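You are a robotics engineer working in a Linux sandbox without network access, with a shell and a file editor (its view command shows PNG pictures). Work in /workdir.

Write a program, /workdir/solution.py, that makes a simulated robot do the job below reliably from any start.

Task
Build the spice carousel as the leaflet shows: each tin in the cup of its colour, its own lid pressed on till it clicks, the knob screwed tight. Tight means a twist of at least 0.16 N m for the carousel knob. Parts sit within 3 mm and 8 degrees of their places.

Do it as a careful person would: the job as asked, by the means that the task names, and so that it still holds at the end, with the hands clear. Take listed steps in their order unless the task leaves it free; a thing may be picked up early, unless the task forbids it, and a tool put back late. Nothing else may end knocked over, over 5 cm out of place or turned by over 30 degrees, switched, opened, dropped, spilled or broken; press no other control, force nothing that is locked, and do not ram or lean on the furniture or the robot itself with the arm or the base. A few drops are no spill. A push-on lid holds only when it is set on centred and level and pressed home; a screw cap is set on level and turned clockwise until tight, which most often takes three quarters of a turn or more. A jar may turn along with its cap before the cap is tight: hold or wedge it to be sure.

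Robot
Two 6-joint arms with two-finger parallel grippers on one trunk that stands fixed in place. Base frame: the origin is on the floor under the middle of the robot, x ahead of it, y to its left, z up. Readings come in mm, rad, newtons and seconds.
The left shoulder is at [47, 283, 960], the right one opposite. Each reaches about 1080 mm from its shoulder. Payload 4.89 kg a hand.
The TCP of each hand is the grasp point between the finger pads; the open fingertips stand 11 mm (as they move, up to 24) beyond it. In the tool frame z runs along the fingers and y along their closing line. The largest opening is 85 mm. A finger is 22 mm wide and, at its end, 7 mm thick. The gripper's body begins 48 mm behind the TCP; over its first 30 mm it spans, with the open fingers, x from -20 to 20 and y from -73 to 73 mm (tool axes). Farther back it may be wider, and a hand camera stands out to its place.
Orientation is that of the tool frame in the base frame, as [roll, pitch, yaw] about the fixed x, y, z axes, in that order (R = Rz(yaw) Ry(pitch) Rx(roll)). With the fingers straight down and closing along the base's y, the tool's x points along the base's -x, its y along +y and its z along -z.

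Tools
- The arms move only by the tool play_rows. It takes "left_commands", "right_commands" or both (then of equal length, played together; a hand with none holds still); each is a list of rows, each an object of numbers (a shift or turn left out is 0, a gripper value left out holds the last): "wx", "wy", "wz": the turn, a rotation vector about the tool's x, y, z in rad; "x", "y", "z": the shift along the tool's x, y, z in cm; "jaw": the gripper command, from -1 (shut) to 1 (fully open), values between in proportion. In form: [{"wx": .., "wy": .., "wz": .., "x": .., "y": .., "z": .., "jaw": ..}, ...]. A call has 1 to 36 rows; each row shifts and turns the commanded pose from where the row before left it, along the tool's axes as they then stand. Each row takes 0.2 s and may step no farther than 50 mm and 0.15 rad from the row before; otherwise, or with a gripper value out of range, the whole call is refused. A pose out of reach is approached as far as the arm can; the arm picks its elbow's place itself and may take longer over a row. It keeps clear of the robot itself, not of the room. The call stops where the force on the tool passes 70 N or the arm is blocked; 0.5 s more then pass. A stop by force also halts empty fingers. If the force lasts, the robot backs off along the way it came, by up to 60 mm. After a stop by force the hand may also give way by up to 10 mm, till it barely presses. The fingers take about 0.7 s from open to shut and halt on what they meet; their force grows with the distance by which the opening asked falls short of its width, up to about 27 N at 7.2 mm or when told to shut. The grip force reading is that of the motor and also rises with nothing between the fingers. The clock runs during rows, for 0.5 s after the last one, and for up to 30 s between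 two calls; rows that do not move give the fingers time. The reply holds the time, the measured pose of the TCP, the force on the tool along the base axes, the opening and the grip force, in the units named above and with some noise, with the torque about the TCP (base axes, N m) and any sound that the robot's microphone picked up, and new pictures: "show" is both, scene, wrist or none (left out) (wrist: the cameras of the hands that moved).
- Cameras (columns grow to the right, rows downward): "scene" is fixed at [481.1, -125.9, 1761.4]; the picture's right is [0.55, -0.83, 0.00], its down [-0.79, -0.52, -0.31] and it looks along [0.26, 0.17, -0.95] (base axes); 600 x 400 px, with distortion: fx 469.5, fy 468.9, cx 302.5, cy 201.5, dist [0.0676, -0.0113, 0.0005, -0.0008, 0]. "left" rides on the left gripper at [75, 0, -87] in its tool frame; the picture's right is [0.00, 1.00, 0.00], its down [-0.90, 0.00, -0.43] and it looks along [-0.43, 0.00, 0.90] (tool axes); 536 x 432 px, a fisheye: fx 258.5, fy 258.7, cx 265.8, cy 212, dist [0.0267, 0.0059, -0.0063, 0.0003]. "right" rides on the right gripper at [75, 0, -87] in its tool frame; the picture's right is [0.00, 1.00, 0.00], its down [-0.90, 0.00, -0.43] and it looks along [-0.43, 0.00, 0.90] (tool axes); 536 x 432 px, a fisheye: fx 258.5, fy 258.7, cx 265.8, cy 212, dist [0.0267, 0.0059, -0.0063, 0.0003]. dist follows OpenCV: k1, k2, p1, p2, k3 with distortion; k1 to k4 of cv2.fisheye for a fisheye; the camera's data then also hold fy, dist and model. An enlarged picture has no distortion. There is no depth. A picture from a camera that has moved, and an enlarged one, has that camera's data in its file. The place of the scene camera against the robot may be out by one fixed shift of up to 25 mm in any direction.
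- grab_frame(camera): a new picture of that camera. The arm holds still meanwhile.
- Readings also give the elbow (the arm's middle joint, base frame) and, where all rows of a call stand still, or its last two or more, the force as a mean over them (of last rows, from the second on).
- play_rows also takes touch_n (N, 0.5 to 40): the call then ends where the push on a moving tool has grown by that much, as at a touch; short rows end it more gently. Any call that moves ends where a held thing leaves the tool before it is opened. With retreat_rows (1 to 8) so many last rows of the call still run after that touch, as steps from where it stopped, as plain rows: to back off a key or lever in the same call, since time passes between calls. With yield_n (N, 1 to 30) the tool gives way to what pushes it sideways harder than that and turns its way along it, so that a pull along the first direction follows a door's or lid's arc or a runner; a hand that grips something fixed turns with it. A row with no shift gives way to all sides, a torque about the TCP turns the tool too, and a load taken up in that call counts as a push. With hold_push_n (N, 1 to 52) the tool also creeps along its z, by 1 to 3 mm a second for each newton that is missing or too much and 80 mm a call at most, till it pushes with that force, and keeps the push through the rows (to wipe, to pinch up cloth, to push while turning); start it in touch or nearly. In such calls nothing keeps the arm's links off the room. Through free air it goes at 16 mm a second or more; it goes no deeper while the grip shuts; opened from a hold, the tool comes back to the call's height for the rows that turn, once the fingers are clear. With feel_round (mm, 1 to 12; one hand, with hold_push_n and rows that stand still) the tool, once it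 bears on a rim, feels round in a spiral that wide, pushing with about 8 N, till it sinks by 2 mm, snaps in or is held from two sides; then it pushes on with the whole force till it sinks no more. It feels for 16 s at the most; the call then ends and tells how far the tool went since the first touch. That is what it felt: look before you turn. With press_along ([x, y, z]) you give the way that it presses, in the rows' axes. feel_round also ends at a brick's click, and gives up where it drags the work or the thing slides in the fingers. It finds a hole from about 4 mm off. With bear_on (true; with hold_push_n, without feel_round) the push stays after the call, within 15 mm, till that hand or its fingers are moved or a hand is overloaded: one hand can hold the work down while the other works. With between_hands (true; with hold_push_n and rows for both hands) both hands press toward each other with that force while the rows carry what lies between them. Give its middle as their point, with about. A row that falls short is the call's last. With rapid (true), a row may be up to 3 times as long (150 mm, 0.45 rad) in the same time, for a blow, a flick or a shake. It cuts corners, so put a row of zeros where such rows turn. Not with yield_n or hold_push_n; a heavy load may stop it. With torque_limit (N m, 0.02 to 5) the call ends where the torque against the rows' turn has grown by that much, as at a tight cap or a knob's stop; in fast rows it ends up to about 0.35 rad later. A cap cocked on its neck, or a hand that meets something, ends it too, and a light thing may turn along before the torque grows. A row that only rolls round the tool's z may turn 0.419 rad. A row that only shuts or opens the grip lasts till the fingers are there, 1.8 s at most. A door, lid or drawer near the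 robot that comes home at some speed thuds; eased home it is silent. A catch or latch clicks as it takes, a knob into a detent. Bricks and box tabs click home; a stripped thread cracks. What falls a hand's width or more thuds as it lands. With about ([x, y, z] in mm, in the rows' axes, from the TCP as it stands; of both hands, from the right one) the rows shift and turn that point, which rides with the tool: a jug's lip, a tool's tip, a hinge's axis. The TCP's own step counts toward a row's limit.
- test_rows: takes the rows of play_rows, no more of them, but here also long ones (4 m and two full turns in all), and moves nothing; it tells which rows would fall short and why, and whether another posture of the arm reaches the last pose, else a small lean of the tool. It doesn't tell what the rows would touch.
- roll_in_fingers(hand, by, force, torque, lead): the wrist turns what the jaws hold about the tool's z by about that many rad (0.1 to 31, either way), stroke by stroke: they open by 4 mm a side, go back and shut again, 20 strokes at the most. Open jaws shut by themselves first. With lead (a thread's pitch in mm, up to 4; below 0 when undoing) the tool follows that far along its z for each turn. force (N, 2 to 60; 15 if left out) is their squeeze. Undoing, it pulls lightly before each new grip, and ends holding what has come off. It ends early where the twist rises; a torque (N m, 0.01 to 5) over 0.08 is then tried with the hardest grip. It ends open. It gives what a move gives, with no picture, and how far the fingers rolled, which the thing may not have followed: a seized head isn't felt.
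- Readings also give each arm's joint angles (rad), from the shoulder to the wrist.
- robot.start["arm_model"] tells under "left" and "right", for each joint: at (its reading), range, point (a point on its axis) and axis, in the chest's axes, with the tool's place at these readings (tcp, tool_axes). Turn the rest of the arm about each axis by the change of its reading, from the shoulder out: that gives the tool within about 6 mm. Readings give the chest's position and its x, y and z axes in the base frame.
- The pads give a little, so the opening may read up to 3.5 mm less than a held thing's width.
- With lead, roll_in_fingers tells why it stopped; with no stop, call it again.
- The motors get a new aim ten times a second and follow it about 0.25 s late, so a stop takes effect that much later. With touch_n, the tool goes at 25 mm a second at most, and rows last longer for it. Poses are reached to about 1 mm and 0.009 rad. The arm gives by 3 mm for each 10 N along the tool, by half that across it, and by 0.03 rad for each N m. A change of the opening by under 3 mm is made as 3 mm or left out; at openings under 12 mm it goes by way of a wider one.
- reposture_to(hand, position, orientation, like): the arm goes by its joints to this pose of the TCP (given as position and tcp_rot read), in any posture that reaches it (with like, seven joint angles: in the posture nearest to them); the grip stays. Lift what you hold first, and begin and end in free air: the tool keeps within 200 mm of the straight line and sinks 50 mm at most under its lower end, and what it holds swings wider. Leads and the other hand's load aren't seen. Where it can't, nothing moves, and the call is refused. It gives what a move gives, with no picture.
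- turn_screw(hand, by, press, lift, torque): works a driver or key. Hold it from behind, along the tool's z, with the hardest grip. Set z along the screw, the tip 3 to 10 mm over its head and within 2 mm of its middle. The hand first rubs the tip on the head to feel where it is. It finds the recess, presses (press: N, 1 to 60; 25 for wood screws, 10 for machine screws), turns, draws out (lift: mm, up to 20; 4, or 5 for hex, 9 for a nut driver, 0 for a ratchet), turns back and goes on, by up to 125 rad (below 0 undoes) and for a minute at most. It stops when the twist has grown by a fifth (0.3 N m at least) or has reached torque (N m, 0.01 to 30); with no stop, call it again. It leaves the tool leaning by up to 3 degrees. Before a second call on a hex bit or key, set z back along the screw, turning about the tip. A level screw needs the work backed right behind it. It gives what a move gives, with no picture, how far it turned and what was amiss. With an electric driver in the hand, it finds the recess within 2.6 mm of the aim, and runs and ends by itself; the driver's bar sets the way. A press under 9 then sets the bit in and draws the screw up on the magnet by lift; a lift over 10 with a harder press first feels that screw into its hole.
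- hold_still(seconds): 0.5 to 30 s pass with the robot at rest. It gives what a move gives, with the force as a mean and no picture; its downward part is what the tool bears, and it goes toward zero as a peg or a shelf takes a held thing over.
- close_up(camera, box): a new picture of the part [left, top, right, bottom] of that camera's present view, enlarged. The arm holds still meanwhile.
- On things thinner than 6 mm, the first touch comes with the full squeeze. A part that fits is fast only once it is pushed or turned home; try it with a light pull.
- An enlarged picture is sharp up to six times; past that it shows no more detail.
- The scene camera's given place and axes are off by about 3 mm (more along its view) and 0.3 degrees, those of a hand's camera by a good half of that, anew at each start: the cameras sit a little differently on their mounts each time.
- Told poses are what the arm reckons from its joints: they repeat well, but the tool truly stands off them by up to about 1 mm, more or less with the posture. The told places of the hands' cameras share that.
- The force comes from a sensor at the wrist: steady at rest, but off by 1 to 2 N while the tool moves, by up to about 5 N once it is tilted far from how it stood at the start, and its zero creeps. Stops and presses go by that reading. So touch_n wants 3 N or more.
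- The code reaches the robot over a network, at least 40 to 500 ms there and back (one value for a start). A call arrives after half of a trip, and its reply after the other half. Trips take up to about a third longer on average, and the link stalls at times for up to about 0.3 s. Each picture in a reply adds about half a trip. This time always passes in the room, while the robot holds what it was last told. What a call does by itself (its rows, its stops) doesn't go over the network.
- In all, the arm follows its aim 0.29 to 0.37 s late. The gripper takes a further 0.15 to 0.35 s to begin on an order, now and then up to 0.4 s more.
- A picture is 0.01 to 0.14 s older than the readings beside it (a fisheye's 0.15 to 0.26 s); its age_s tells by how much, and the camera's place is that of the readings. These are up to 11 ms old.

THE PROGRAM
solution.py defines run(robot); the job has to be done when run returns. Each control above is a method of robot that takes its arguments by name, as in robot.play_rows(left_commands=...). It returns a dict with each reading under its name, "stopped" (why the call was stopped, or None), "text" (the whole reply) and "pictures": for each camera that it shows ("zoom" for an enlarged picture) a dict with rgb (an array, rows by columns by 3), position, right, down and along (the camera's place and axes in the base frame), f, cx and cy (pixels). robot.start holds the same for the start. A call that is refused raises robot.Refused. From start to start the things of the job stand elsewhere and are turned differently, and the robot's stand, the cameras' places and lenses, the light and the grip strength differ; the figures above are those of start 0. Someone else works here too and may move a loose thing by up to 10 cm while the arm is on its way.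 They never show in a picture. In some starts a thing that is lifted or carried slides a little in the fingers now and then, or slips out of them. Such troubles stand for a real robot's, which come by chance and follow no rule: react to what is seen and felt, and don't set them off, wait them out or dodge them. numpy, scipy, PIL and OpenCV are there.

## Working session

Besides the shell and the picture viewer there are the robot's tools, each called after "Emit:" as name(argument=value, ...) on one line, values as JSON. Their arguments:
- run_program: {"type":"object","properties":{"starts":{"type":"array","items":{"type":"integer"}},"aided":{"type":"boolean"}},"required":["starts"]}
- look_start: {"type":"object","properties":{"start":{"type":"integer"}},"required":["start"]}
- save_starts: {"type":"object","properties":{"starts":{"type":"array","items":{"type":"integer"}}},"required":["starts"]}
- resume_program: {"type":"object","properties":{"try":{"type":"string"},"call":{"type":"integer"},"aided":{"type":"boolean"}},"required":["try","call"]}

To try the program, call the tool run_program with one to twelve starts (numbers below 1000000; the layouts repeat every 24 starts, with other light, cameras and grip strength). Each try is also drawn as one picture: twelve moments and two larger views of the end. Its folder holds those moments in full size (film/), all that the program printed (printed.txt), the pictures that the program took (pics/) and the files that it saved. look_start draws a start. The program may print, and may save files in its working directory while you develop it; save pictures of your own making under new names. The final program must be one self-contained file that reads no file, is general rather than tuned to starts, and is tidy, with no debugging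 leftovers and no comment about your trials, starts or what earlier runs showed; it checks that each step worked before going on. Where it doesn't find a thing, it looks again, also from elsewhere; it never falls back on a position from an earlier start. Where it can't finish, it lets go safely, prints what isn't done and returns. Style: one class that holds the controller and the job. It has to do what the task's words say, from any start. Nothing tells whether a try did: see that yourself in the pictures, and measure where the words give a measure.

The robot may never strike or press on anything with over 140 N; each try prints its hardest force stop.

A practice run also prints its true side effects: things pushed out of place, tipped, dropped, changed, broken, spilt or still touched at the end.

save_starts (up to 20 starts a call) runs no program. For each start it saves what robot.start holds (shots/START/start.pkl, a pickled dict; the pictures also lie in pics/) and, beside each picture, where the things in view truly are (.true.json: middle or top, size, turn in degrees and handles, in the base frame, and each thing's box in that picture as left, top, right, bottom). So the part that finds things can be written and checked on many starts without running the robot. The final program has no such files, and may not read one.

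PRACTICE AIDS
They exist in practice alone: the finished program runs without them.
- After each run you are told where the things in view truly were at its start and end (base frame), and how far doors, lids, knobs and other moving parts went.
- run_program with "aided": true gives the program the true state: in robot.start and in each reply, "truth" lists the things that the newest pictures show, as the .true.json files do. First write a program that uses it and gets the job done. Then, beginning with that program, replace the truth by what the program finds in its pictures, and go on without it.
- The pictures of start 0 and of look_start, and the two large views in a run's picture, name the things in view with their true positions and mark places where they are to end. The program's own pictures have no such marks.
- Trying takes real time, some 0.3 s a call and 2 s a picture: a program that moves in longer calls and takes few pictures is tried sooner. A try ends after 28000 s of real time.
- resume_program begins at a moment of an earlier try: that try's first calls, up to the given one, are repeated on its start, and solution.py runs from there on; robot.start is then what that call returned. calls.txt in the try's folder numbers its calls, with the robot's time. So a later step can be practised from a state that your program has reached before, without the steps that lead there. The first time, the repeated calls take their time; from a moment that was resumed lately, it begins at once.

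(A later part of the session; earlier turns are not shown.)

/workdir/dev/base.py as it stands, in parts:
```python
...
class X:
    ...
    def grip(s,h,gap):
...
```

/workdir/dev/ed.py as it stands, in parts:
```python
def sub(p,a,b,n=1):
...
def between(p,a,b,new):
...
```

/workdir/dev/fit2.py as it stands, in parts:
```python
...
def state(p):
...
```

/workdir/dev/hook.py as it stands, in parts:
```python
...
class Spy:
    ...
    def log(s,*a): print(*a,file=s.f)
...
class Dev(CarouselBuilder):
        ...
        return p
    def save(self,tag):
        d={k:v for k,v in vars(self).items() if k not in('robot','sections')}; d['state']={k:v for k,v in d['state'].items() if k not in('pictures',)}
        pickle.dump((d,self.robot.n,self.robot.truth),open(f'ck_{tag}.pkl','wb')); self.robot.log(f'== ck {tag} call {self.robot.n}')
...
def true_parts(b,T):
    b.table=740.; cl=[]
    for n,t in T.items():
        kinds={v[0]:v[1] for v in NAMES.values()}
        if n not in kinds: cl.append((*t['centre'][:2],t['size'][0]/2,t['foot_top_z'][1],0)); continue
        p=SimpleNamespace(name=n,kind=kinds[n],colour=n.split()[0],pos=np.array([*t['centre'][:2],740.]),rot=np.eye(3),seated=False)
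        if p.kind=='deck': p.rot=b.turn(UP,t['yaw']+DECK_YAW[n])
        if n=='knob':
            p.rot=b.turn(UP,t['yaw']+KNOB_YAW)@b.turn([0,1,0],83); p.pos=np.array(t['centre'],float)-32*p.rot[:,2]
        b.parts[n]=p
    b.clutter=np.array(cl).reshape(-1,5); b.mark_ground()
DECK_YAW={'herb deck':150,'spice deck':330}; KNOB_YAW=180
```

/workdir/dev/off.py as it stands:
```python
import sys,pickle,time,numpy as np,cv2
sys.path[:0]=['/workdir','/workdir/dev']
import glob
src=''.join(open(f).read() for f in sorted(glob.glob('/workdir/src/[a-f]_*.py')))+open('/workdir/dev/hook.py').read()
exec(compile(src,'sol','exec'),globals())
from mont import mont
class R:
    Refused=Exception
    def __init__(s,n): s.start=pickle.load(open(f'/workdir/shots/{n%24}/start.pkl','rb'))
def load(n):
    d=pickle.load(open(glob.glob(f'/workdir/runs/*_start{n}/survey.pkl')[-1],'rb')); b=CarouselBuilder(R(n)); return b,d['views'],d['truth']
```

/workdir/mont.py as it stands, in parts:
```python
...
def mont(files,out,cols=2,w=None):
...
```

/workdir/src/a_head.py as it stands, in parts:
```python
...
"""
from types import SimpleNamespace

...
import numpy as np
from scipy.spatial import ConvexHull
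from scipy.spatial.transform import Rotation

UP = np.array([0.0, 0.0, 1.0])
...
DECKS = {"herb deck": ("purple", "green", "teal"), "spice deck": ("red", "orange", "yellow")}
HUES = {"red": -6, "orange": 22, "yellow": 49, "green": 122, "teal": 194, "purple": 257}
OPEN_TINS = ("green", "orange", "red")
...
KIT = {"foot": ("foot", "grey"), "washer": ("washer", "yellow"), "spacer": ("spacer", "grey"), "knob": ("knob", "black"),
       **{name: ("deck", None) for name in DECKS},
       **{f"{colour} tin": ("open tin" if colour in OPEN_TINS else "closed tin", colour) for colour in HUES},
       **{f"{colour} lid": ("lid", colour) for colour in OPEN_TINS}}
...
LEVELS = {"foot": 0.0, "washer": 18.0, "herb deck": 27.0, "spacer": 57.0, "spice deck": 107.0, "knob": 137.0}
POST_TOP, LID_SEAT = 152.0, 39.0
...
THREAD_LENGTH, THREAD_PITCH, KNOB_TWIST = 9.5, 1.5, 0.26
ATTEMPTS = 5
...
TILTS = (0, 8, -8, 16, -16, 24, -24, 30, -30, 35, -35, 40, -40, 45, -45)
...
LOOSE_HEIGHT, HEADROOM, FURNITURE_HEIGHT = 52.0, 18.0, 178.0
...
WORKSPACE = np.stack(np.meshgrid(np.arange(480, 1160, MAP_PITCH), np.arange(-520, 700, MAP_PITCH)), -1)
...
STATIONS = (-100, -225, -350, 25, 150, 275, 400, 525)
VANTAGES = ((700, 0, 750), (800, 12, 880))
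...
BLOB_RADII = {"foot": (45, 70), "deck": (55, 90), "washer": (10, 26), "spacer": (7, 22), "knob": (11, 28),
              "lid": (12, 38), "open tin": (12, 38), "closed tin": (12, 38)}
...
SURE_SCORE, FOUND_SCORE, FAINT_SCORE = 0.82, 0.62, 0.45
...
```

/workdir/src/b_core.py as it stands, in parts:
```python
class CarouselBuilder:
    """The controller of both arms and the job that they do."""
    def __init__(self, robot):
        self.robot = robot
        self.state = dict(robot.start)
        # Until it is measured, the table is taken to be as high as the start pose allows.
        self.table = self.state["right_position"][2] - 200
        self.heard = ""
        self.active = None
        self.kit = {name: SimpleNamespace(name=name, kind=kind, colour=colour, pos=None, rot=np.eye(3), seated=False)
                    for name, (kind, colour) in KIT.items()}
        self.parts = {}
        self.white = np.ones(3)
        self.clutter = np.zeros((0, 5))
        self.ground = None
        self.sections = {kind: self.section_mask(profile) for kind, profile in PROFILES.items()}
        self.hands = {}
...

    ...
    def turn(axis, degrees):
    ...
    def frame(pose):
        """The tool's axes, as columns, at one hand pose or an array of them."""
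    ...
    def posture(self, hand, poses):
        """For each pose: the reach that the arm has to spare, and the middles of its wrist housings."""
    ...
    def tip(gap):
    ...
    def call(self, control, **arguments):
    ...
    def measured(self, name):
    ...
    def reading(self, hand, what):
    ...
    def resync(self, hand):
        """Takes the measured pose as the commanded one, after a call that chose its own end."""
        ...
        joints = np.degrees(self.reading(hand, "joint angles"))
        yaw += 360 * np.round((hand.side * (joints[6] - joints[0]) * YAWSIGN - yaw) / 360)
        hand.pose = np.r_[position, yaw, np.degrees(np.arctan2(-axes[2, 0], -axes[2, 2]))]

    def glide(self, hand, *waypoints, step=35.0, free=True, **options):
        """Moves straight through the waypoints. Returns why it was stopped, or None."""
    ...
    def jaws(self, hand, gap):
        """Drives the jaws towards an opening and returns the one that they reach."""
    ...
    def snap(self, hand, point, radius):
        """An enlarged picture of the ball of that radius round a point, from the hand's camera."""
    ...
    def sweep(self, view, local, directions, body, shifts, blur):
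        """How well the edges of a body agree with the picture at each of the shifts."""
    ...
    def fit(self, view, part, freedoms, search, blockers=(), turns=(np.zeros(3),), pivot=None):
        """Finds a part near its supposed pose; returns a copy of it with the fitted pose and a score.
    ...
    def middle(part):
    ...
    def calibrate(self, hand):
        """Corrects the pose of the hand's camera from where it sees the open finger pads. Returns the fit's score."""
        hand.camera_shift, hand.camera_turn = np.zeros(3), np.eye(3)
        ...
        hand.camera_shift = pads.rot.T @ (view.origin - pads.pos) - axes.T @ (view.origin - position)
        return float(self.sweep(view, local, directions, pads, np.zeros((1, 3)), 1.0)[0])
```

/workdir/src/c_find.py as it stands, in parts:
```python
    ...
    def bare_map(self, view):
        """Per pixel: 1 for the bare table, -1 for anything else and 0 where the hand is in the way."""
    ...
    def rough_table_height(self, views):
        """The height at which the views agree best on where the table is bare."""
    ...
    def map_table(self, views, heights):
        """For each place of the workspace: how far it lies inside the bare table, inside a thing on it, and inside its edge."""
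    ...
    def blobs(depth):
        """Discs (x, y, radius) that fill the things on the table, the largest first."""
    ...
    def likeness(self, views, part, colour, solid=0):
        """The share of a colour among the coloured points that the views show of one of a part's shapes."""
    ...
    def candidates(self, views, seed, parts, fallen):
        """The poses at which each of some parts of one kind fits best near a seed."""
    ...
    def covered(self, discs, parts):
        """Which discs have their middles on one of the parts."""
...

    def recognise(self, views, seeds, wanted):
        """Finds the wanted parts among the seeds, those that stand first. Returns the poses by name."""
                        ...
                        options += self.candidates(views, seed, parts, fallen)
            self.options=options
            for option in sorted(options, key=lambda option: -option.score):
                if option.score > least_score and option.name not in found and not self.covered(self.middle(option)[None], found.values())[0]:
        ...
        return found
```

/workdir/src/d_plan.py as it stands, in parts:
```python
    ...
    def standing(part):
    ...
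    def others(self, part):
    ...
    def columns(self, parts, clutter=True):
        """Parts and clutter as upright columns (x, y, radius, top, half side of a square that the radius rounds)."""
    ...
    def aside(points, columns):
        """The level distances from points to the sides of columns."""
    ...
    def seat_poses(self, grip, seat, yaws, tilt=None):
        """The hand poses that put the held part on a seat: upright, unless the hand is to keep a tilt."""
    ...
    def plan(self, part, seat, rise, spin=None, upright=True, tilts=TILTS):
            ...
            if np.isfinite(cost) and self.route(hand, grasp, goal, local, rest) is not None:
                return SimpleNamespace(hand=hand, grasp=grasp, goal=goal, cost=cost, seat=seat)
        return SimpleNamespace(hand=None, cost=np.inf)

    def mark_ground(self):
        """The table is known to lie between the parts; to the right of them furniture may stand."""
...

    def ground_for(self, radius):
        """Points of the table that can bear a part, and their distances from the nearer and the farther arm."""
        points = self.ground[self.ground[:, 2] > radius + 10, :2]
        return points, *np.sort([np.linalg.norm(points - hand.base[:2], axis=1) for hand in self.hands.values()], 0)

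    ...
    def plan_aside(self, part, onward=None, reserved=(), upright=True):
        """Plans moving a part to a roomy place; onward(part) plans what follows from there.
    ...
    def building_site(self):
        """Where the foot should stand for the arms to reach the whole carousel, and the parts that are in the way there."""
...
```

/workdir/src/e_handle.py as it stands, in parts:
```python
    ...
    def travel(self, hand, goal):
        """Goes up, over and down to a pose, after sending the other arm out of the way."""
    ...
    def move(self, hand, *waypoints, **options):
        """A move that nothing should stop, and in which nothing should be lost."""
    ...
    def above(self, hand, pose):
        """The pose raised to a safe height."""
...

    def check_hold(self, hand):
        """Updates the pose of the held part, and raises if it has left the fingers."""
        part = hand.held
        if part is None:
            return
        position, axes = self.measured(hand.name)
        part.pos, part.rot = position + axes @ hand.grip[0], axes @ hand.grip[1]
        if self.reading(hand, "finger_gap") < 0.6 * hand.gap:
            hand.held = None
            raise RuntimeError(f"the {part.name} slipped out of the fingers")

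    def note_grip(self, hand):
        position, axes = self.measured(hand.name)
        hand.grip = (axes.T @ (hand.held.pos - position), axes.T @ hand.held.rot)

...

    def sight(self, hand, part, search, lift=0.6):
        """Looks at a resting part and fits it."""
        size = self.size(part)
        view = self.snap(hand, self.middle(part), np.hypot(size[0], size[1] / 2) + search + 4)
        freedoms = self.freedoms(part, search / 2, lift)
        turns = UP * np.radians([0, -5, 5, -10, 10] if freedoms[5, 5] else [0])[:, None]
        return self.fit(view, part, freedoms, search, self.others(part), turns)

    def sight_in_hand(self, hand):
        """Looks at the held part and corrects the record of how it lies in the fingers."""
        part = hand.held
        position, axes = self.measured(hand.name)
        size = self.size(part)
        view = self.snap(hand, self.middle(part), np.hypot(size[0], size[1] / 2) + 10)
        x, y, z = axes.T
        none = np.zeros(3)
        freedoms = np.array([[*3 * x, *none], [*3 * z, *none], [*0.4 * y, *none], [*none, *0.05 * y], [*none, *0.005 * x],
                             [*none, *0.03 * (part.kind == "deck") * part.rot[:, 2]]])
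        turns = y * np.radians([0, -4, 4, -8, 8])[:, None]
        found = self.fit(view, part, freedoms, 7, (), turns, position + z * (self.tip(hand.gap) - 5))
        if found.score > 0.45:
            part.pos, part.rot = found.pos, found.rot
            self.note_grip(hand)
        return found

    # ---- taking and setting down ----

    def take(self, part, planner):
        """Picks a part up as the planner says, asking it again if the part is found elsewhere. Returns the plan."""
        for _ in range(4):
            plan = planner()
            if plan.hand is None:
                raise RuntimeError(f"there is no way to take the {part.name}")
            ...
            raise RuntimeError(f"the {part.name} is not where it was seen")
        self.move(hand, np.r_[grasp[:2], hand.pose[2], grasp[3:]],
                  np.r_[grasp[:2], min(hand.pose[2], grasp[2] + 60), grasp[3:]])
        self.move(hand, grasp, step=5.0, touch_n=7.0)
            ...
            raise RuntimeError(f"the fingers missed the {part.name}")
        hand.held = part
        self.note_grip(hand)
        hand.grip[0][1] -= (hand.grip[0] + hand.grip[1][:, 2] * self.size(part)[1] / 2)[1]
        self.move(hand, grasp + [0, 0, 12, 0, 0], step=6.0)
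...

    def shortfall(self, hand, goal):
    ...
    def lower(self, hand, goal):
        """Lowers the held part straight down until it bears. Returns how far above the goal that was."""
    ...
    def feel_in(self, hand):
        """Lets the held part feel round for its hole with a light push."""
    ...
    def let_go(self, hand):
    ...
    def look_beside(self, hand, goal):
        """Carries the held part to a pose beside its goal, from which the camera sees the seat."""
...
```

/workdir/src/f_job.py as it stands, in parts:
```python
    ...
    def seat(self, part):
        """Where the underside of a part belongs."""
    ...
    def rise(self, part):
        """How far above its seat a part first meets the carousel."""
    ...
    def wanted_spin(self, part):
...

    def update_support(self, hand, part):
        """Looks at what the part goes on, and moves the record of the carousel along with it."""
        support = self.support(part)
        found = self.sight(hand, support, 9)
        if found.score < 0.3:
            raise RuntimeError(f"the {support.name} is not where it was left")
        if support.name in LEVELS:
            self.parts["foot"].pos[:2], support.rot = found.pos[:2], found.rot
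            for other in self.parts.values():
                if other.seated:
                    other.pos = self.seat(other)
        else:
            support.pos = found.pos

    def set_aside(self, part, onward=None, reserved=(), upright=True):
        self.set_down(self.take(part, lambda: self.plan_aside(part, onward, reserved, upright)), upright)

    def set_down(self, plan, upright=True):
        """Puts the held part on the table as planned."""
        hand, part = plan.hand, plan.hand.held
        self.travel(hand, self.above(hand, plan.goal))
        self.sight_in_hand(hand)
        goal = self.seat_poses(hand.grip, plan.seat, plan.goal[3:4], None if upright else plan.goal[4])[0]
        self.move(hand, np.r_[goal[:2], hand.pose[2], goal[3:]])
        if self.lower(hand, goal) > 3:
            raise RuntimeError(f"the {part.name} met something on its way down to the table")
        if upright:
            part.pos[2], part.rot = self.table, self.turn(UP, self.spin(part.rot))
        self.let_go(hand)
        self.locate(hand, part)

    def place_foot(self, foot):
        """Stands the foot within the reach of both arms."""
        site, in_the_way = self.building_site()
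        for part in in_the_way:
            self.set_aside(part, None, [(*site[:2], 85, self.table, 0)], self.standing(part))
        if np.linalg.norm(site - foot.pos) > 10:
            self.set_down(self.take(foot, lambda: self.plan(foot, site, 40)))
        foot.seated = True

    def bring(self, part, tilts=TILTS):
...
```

```bash
cd /workdir && python3 - <<'E'
import sys; sys.path.insert(0,'/workdir/dev')
from ed import *
sub('src/b_core.py',' * YAWSIGN','',1)
sub('src/b_core.py','''        """Corrects the pose of the hand's camera from where it sees the open finger pads. Returns the fit's score."""''','''        """Corrects the pose of the hand's camera from where it sees the open finger pads."""''',1)
sub('src/b_core.py','        return float(self.sweep(view, local, directions, pads, np.zeros((1, 3)), 1.0)[0])','        hand.calibration = self.sweep(view, local, directions, pads, np.zeros((1, 3)), 1.0)[0]',1)
sub('src/c_find.py',"            self.options=options\n","",1)
between('src/d_plan.py','    def mark_ground','    def ground_for','')
between('src/d_plan.py','        points = self.ground[self.ground','        return points, *np.sort','''        points = WORKSPACE[::2, ::2][self.ground[::2, ::2] > radius + 22]
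''')
sub('src/a_head.py','from scipy.spatial import ConvexHull\n','',1)
E
cat >> src/c_find.py <<'E'

    def look_around(self, swap):
        """Takes pictures of the whole workspace; swap chooses the other vantage at each station."""
        views = []
        for index, y in enumerate(STATIONS):
            hand = self.hands["left" if y > 0 else "right"]
            x, tilt, target = VANTAGES[(index + swap) % 2]
            if hand.gap < 80:
                self.jaws(hand, 85)
            self.travel(hand, np.array([x, y, self.state["chest position"][2] + 110, 0, tilt]))
            if hand.calibration < 0.82:
                self.calibrate(hand)
            views.append(self.snap(hand, np.array([target, y, self.table]), 265))
            views[-1].bare = self.bare_map(views[-1])
        self.white = np.exp(np.insert(np.median([view.tint for view in views], 0), 1, 0))
        return views

    def measure_table(self, views):
        """Finds the table's height in the pictures, and then exactly by a light touch at an empty place."""
        hand = self.hands["left"]
        self.table = self.rough_table_height(views)
        room, _, self.ground = self.map_table(views, (0, 20, 45))
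        poses = np.c_[WORKSPACE.reshape(-1, 2), np.tile([self.table + self.tip(0), 0, 0], (room.size, 1))]
        merit = np.minimum(room.ravel(), 70) + np.minimum(poses[:, 1], 0) / 2 - poses[:, 0] / 100
        goal = poses[np.where(self.posture(hand, poses)[0] > 30, merit, -np.inf).argmax()]
        self.jaws(hand, 0)
        self.move(hand, np.r_[goal[:2], hand.pose[2], 0, 0], goal + [0, 0, 60, 0, 0])
        self.move(hand, goal + [0, 0, 10, 0, 0], step=5.0, touch_n=7.0)
        if not self.glide(hand, goal - [0, 0, 40, 0, 0], step=1.3, touch_n=4.0):
            raise RuntimeError("the table is not where it was seen")
        self.table = hand.pose[2] - self.tip(0)
        self.move(hand, hand.pose + [0, 0, POST_TOP + HEADROOM, 0, 0])

    def note_clutter(self, views):
        """Notes what else stands on the table, taller the wider it is, and room for furniture to the right of it."""
        _, things, self.ground = self.map_table(views, (3,))
        discs = self.blobs(things * (self.ground > 8))
        discs = discs[self.aside(discs[:, None], self.columns(self.parts.values(), False)).min(1, initial=np.inf) > 12]
        x, y = WORKSPACE[self.ground > 0].min(0)
        self.clutter = np.vstack([np.c_[discs, self.table + 15 + 2 * discs[:, 2], 0 * discs[:, 2]],
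                                  (x + 400, y - 430, 0, self.table + FURNITURE_HEIGHT, 400)])

    def survey(self):
        """Looks the table over, from other places too if need be, and notes where each loose part is."""
        first = self.ground is None
        found = {name: part for name, part in self.parts.items() if part.seated and (name != "foot" or self.kit["washer"].seated)}
        for swap in (0, 1):
            views = self.look_around(swap)
            if self.ground is None:
                self.measure_table(views)
            self.recognise(views, found)
            if len(found) == len(self.kit):
                break
        for name, pose in found.items():
            part = self.kit[name]
            part.steady = name in self.parts and np.linalg.norm(pose.pos - part.pos) < 5
            part.pos, part.rot = pose.pos, pose.rot
        self.parts = {name: self.kit[name] for name in found}
        if first:
            self.note_clutter(views)

    def locate(self, hand, part):
        """Corrects the pose of a loose part from close by."""
        found = self.sight(hand, part, 9)
        if found.score > FOUND_SCORE:
            part.pos, part.rot = np.r_[found.pos[:2], part.pos[2]], found.rot
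        elif not part.steady:
            raise RuntimeError(f"the {part.name} is not where it was seen")
E
python3 - <<'E'
import sys; sys.path.insert(0,'/workdir/dev')
from ed import *
between('src/c_find.py','    def recognise','    def look_around','''    def recognise(self, views, found):
        """Adds the poses of the parts that are not yet among those found, first of those that clearly stand."""
        seeds, options = self.blobs(self.map_table(views, (3, 15, 30, 48))[1]), []
        for fallen, least_score in ((False, SURE_SCORE), (True, FOUND_SCORE)):
            for seed in seeds[~self.covered(seeds, found.values())]:
                for kind, (least, most) in BLOB_RADII.items():
                    parts = [part for part in self.kit.values() if part.kind == kind and part.name not in found]
                    if parts and least <= seed[2] <= most:
                        options += self.candidates(views, seed, parts, fallen)
            for option in sorted(options, key=lambda option: -option.score):
                if option.score > least_score and not self.covered(self.middle(option)[None], found.values())[0]:
                    found.setdefault(option.name, option)

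''')
sub('src/b_core.py','rot=np.eye(3), seated=False)','rot=np.eye(3), seated=False,\n                                          steady=False)',1)
# ---- handling
between('src/e_handle.py','    def check_hold','    def note_grip','''    def check_hold(self, hand):
        """Updates the pose of the held part, and raises if it has left the fingers."""
        part = hand.held
        if part is None:
            return
        position, axes = self.measured(hand.name)
        part.pos, part.rot = position + axes @ hand.grip[0], axes @ hand.grip[1]
        gap = float(self.reading(hand, "finger_gap"))
        if gap < 0.6 * hand.gap or "left the tool" in (self.state["stopped"] or ""):
            hand.held, hand.gap = None, gap
            raise RuntimeError(f"the {part.name} slipped out of the fingers")

''')
between('src/e_handle.py','    def sight(self','    # ---- taking and','''    def sight(self, hand, part, search, lift=0.6):
        """Looks at a resting part and fits it."""
        size = self.size(part)
        view = self.snap(hand, self.middle(part), np.hypot(size[0], size[1] / 2) + search + 4)
        freedoms = self.freedoms(part, search / 2, lift)
        swing = 0 if not freedoms[5, 5] else 30 if part.seated else 10
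        found = self.fit(view, part, freedoms, search, self.others(part), UP * np.radians(np.arange(-swing, swing + 1, 5))[:, None])
        if part.colour in HUES and part.kind != "washer" and self.likeness([view], found, part.colour) < 0.2:
            found.score = 0.0
        return found

    def sight_in_hand(self, hand):
        """Looks at the held part and corrects the record of how it lies in the fingers. Tells whether it has slid."""
        part = hand.held
        position, axes = self.measured(hand.name)
        size = self.size(part)
        view = self.snap(hand, self.middle(part), np.hypot(size[0], size[1] / 2) + 12)
        x, y, z = axes.T
        none = np.zeros(3)
        ways = np.array([[*x, *none], [*z, *none], [*y, *none], [*none, *y], [*none, *x], [*none, *part.rot[:, 2]]])
        spin, pivot = 0.03 * (part.kind == "deck"), position + z * (self.tip(hand.gap) - 5)
        kept = self.fit(view, part, ways * np.c_[[0.7, 0.4, 0.3, 0.005, 0.002, spin]], 1.5, pivot=pivot)
        slid = self.fit(view, part, ways * np.c_[[3, 3, 0.3, 0.05, 0.002, spin]], 10, (),
                        y * np.radians(np.arange(-20, 21, 4))[:, None], pivot)
        found = slid if slid.score > kept.score + 0.1 else kept
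        if found.score < FAINT_SCORE:
            raise RuntimeError(f"the {part.name} can't be made out in the fingers")
        part.pos, part.rot = found.pos, found.rot
        self.note_grip(hand)
        return found is slid

''')
sub('src/e_handle.py','''        hand.held = part
        self.note_grip(hand)
''','''        hand.way_back = SimpleNamespace(hand=hand, goal=grasp, seat=part.pos, upright=self.standing(part))
        hand.held, part.steady = part, False
        self.note_grip(hand)
''',1)
sub('src/d_plan.py','cost=cost, seat=seat)','cost=cost, seat=seat, upright=upright)',1)
sub('src/e_handle.py','''        self.move(hand, np.r_[grasp[:2], hand.pose[2], grasp[3:]],
                  np.r_[grasp[:2], min''','''        self.heard = ""
        self.move(hand, np.r_[grasp[:2], hand.pose[2], grasp[3:]],
                  np.r_[grasp[:2], min''',1)
s=open('src/f_job.py').read()
s=s[:s.index('    def update_support')]+'''    def update_support(self, hand, part):
        """Looks at what the part goes on, and moves the record of the carousel along with it."""
        support = self.support(part)
        found = self.sight(hand, support, 9)
        if found.score < FAINT_SCORE:
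            raise RuntimeError(f"the {support.name} is not where it was left")
        if support.name in LEVELS:
            self.parts["foot"].pos[:2], support.rot = found.pos[:2], found.rot
            for other in self.parts.values():
                if other.seated:
                    other.pos = self.seat(other)
        else:
            support.pos = np.r_[found.pos[:2], support.pos[2]]

    def set_aside(self, part, onward=None, reserved=(), upright=True):
        self.set_down(self.take(part, lambda: self.plan_aside(part, onward, reserved, upright)))

    def set_down(self, plan):
        """Puts the held part on the table as planned."""
        hand, part = plan.hand, plan.hand.held
        self.travel(hand, self.above(hand, plan.goal))
        with suppress(RuntimeError):
            self.sight_in_hand(hand)
        goal = self.seat_poses(hand.grip, plan.seat, plan.goal[3:4], None if plan.upright else plan.goal[4])[0]
        self.move(hand, np.r_[goal[:2], hand.pose[2], goal[3:]])
        if self.lower(hand, goal) > 8 and plan is not hand.way_back:
            raise RuntimeError(f"the {part.name} met something on its way down to the table")
        if plan.upright:
            part.pos[2], part.rot = self.table, self.turn(UP, self.spin(part.rot))
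        self.let_go(hand)
        self.locate(hand, part)

    def place_foot(self, foot):
        """Stands the foot within the reach of both arms."""
        site, in_the_way = self.building_site()
        for part in in_the_way:
            self.set_aside(part, None, [(*site[:2], 85, self.table, 0)], self.standing(part))
        if np.linalg.norm(site - foot.pos) > 10:
            self.set_down(self.take(foot, lambda: self.plan(foot, site, 40)))
        foot.seated = True

    def bring(self, part, tilts=TILTS):
        """Takes a part and holds it just over its seat. Returns the hand and the pose that seats it."""
        def planner(posed=part):
            return self.plan(posed, self.seat(part), self.rise(part), self.wanted_spin(part), tilts=tilts)
        if not self.standing(part):
            if self.plan_aside(part).cost > 16:
                self.set_aside(part, upright=False)
            self.set_aside(part, planner)
        elif planner().cost > 14 and self.plan_aside(part, planner).cost < planner().cost:
            self.set_aside(part, planner)
        plan = self.take(part, planner)
        hand, yaw, first_grip = plan.hand, plan.goal[3], plan.hand.grip
        self.look_beside(hand, plan.goal)
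        self.update_support(hand, part)
        for look in range(6):
            slid = self.sight_in_hand(hand)
            if slid and part.kind == "lid":
                self.move(hand, hand.pose + [0, 0, 10, 0, 0])
                continue
            if self.wanted_spin(part) is not None:
                yaw = hand.pose[3] + (self.wanted_spin(part) - self.spin(part.rot) + 180) % 360 - 180
            goal, planned = (self.seat_poses(grip, self.seat(part), [yaw])[0] for grip in (hand.grip, first_grip))
            if abs(goal - planned).max() > 14:
                break
            self.move(hand, np.r_[goal[:2], hand.pose[2], goal[3:]], goal + [0, 0, self.rise(part) + 7, 0, 0])
            # Over its tin a lid can't be told from it, so the look from beside it has to do.
            if not slid and (look or part.kind == "lid"):
                return hand, goal
        raise RuntimeError(f"the {part.name} has slid too far in the fingers")

    def fit_on(self, part):
        """Sets a part on the post or into its cup."""
        hand, goal = self.bring(part)
        self.ease_down(hand, goal, 6)
        part.pos, part.rot = self.seat(part), self.turn(UP, self.spin(part.rot))
        self.let_go(hand)
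        self.confirm(hand, part)

    def ease_down(self, hand, goal, slack):
        """Lowers the held part to within slack of its goal, feeling for the hole where it catches."""
        for _ in range(4):
            if self.lower(hand, goal) < slack:
                return
            self.feel_in(hand)
        raise RuntimeError(f"the {hand.held.name} does not go down to its seat")

    def confirm(self, hand, part):
        """Looks whether a part sits in its place."""
        if part.name not in LEVELS:
            self.update_support(hand, part)
        part.pos = self.seat(part)
        found = self.sight(hand, part, 5, 1.5)
        if found.score < FOUND_SCORE or abs(found.pos - part.pos).max() > 3.5:
            raise RuntimeError(f"the {part.name} does not sit in its place")
        part.seated = True

    def push(self, hand, depth, force):
        """Pushes down slowly until the force is met. Tells whether the lid has clicked by then."""
        self.glide(hand, hand.pose - [0, 0, depth, 0, 0], step=1.0, free=False, touch_n=force)
        return "snap" in self.heard or "click" in self.heard

    def press_lid(self, lid):
        """Sets a lid on its tin and presses it home; if it slides in the fingers, their tips press it."""
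        hand, goal = self.bring(lid)
        self.ease_down(hand, goal, 8)
        clicked = any(self.push(hand, self.shortfall(hand, goal) + 6, force) for force in (8, 12))
        lid.pos, lid.rot = self.seat(lid), np.eye(3)
        self.let_go(hand)
        if not clicked:
            self.jaws(hand, 0)
            top = np.r_[lid.pos + UP * self.size(lid)[1] - self.frame(goal)[:, 2] * self.tip(0), goal[3:]]
            self.move(hand, np.r_[top[:2], hand.pose[2], top[3:]], top + [0, 0, 12, 0, 0])
            clicked = self.push(hand, 24, 30)
            self.move(hand, self.above(hand, hand.pose), step=25.0)
        if not clicked:
            raise RuntimeError(f"the {lid.name} did not click")
        lid.seated = True

    def screw_knob(self, knob):
        """Sets the knob on the stud and screws it down; the last turn presses down, so that the foot stays still."""
        hand, goal = self.bring(knob, (0,))
        self.ease_down(hand, goal, THREAD_LENGTH + 3)
        hand.held, turned = None, 0.0
        while turned < 2 * np.pi * (THREAD_LENGTH / THREAD_PITCH + 1.5):
            reply = self.call("roll_in_fingers", hand=hand.name, by=12.0, force=20.0, torque=KNOB_TWIST, lead=THREAD_PITCH)
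            turned += reply["fingers rolled"]
            if reply["stopped"]:
                break
        self.resync(hand)
        hand.gap = float(self.reading(hand, "finger_gap"))
        self.move(hand, np.r_[goal[:3], hand.pose[3], goal[4]], goal)
        self.jaws(hand, 0)
        reply = self.call("play_rows", **{hand.name + "_commands": [{}] * 4 + [{"wz": 0.02}] * 30},
                          hold_push_n=8.0, torque_limit=KNOB_TWIST)
        self.resync(hand)
        knob.pos, knob.rot = self.seat(knob), np.eye(3)
        self.let_go(hand)
        self.confirm(hand, knob)
        if not reply["stopped"]:
            raise RuntimeError("the knob is not tight")

    def steps(self):
        steps = [(self.place_foot, "foot")]
        for below, deck in (("washer", "herb deck"), ("spacer", "spice deck")):
            steps += [(self.fit_on, name) for name in (below, deck, *(colour + " tin" for colour in DECKS[deck]))]
            steps += [(self.press_lid, colour + " lid") for colour in DECKS[deck] if colour in OPEN_TINS]
        return steps + [(self.screw_knob, "knob")]

    def free_hand(self):
        """Lifts the working hand clear and puts back what it still holds."""
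        hand = self.active
        self.move(hand, self.above(hand, hand.pose), step=15.0)
        if hand.held is not None:
            self.set_down(hand.way_back)

    def complete(self, step, part):
        """Does one step; after a mishap it looks the table over again and starts the step afresh."""
        for attempt in range(ATTEMPTS):
            try:
                if attempt:
                    self.survey()
                if part.name not in self.parts:
                    raise RuntimeError(f"the {part.name} is nowhere to be seen")
                return step(part)
            except (RuntimeError, self.robot.Refused) as mishap:
                print(f"Mishap with the {part.name}: {mishap}.")
                with suppress(RuntimeError, self.robot.Refused):
                    self.free_hand()
        raise RuntimeError(f"the {part.name} could not be fitted")

    def build(self):
        """Does the whole job and says how it ended."""
        self.active = self.hands["left"]
        try:
            self.survey()
            for step, name in self.steps():
                self.complete(step, self.kit[name])
            print("The carousel is built.")
        except (RuntimeError, self.robot.Refused) as mishap:
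            left = ", ".join(name for _, name in self.steps() if not self.kit[name].seated)
            print(f"Stopped, as {mishap}. Not fitted: {left}.")
        with suppress(RuntimeError, self.robot.Refused):
            self.travel(self.active, self.active.home)
'''
open('src/f_job.py','w').write(s)
sub('src/a_head.py','from types import','from contextlib import suppress\nfrom types import',1)
E
cat > src/z_run.py <<'E'


def run(robot):
    CarouselBuilder(robot).build()
E
python3 - <<'E'
import sys; sys.path.insert(0,'/workdir/dev')
from ed import *
sub('dev/hook.py',"p.rot=b.turn(UP,t['yaw']+DECK_YAW[n])","p.rot=b.turn(UP,t['yaw']+DECK_YAW[n])",1)
sub('dev/hook.py',"; b.mark_ground()","",1)
sub('dev/hook.py',"colour=n.split()[0],","colour=KIT[n][1],steady=False,",1)
sub('dev/hook.py',"    def save(self,tag):","""    def complete(self,step,part):
        self.save(part.name.replace(' ','_')); return super().complete(step,part)
    def free_hand(self):
        import traceback
        self.robot.log('!! MISHAP',traceback.format_exc().splitlines()[-1]); self.save(f'mishap{self.robot.n}'); return super().free_hand()
    def calibrate(self,h):
        super().calibrate(h); self.robot.log('  cal',h.name,round(h.calibration,2),h.camera_shift.round(1))
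    def recognise(self,views,found):
        had=set(found); t=time.process_time(); super().recognise(views,found); T=self.robot.truth
        for v in views: v.slopes={}
        pickle.dump(dict(views=views,truth=T),open(f'survey{self.robot.n}.pkl','wb'))
        self.robot.log(f'  survey {self.robot.n} table={self.table:.1f} cpu={time.process_time()-t:.0f} missing={[n for n in self.kit if n not in found]}',
            ' '.join(f"{n}:{p.score:.2f}/{np.linalg.norm(self.middle(p)-T[n]['centre']) if n in T else -1:.0f}" for n,p in found.items() if n not in had))
    def save(self,tag):""",1)
E
cat > dev/r1.py <<'E'
def run(robot):
    import traceback
    b=Dev(Spy(robot))
    try: b.build(); b.save('end')
    except Exception as e:
        print('CRASH',repr(e)); b.robot.log(traceback.format_exc())
E
./build.sh dev/r1.py; python3 -m pyflakes solution.py 2>/dev/null | head; cat > dev/t3.py <<'E'
from off import *
from multiprocessing import Pool
def one(n):
    cv2.setNumThreads(1)
    b,V,T=load(n); V=V[:8]; b.table=740.; t=time.time()
    for v in V: v.bare=b.bare_map(v)
    b.white=np.exp(np.insert(np.median([v.tint for v in V],0),1,0))
    F={}; b.recognise(V,F)
    for k,f in F.items(): p=b.kit[k]; p.pos,p.rot=f.pos,f.rot; b.parts[k]=p
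    b.note_clutter(V); site,way=b.building_site()
    im=np.dstack([np.clip(b.ground,0,120)]*3).astype(np.uint8)
    for c,col in [(c,(0,0,255)) for c in b.clutter[:-1]]+[(c,(0,255,0)) for c in b.columns(b.parts.values(),False)]+[((*site[:2],69),(255,255,0))]: cv2.circle(im,(int((c[0]-480)/3),int((c[1]+520)/3)),int(c[2]/3),col,1)
    y=int((b.clutter[-1][1]+400+520)/3); im[max(y,0)]=255
    out=f'{n} n={len(F)} min={min((round(f.score,2),k) for k,f in F.items())} clutter={len(b.clutter)} site={site[:2]} way={[p.name for p in way]} '
    for p in way: del b.parts[p.name]
    p=b.plan(b.parts['foot'],site,40); out+=f'foot:{p.cost:.0f} '; b.parts['foot'].pos=site
    for step,name in b.steps()[1:]:
        if name not in b.parts: continue
        part=b.parts[name]; seat=b.seat(part) if name!='knob' else None
        p=b.plan(part,seat,b.rise(part),b.wanted_spin(part)) if seat is not None else b.plan_aside(part,lambda q:b.plan(q,b.seat(part),15,tilts=(0,)))
        out+=f'{p.cost:.0f} '
        if p.hand and seat is not None: part.rot=b.turn(UP,b.spin(part.rot)+p.goal[3]-p.grasp[3]); b.active=p.hand
        if seat is not None: part.pos=seat
    return out+f'{time.time()-t:.0f}s',im
if __name__=='__main__':
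    R=Pool(2).map(one,range(24,36))
    for r in R: print(r[0])
    mont([r[1] for r in R],'/workdir/pics/m1.png',6)
E
cd dev; OMP_NUM_THREADS=1 OPENBLAS_NUM_THREADS=1 python3 t3.py
```

```text
24 n=15 min=(np.float64(0.8), 'foot') clutter=88 site=[774.  32.] way=[] foot:1 10 6 3 1 0 0 3 2 0 0 1 1 0 7 19s
25 n=15 min=(np.float64(0.86), 'foot') clutter=82 site=[792.  14.] way=[] foot:2 10 6 1 1 2 2 3 5 1 0 1 1 0 10 19s
26 n=15 min=(np.float64(0.83), 'knob') clutter=74 site=[792. 110.] way=[] foot:1 7 7 2 0 8 2 3 1 1 0 1 1 3 inf 18s
27 n=15 min=(np.float64(0.85), 'foot') clutter=73 site=[786. 128.] way=[] foot:2 13 6 1 1 10 1 3 1 1 0 1 1 1 17 17s
28 n=15 min=(np.float64(0.79), 'foot') clutter=88 site=[804.  32.] way=[] foot:1 12 6 1 2 6 1 2 1 2 2 1 2 0 10 19s
29 n=15 min=(np.float64(0.84), 'knob') clutter=92 site=[762.  38.] way=['washer'] foot:3 8 1 2 2 2 4 4 1 2 1 1 0 7 19s
30 n=15 min=(np.float64(0.83), 'knob') clutter=75 site=[798. -40.] way=[] foot:2 6 6 1 0 1 2 4 4 0 1 2 1 1 8 17s
31 n=15 min=(np.float64(0.74), 'knob') clutter=93 site=[822. -34.] way=[] foot:2 7 7 1 1 1 1 2 1 1 1 2 2 2 inf 21s
32 n=15 min=(np.float64(0.78), 'foot') clutter=88 site=[786. -46.] way=[] foot:2 6 6 0 1 5 2 2 2 0 0 1 1 0 7 20s
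33 n=15 min=(np.float64(0.75), 'foot') clutter=92 site=[780.  56.] way=[] foot:1 6 7 2 1 4 1 3 1 0 0 1 0 0 9 20s
34 n=15 min=(np.float64(0.81), 'foot') clutter=76 site=[780.  68.] way=[] foot:1 7 7 2 0 1 1 3 3 0 0 2 1 0 10 19s
35 n=15 min=(np.float64(0.83), 'foot') clutter=89 site=[822. -22.] way=[] foot:2 12 6 3 2 2 0 3 0 1 1 0 1 1 11 22s
```

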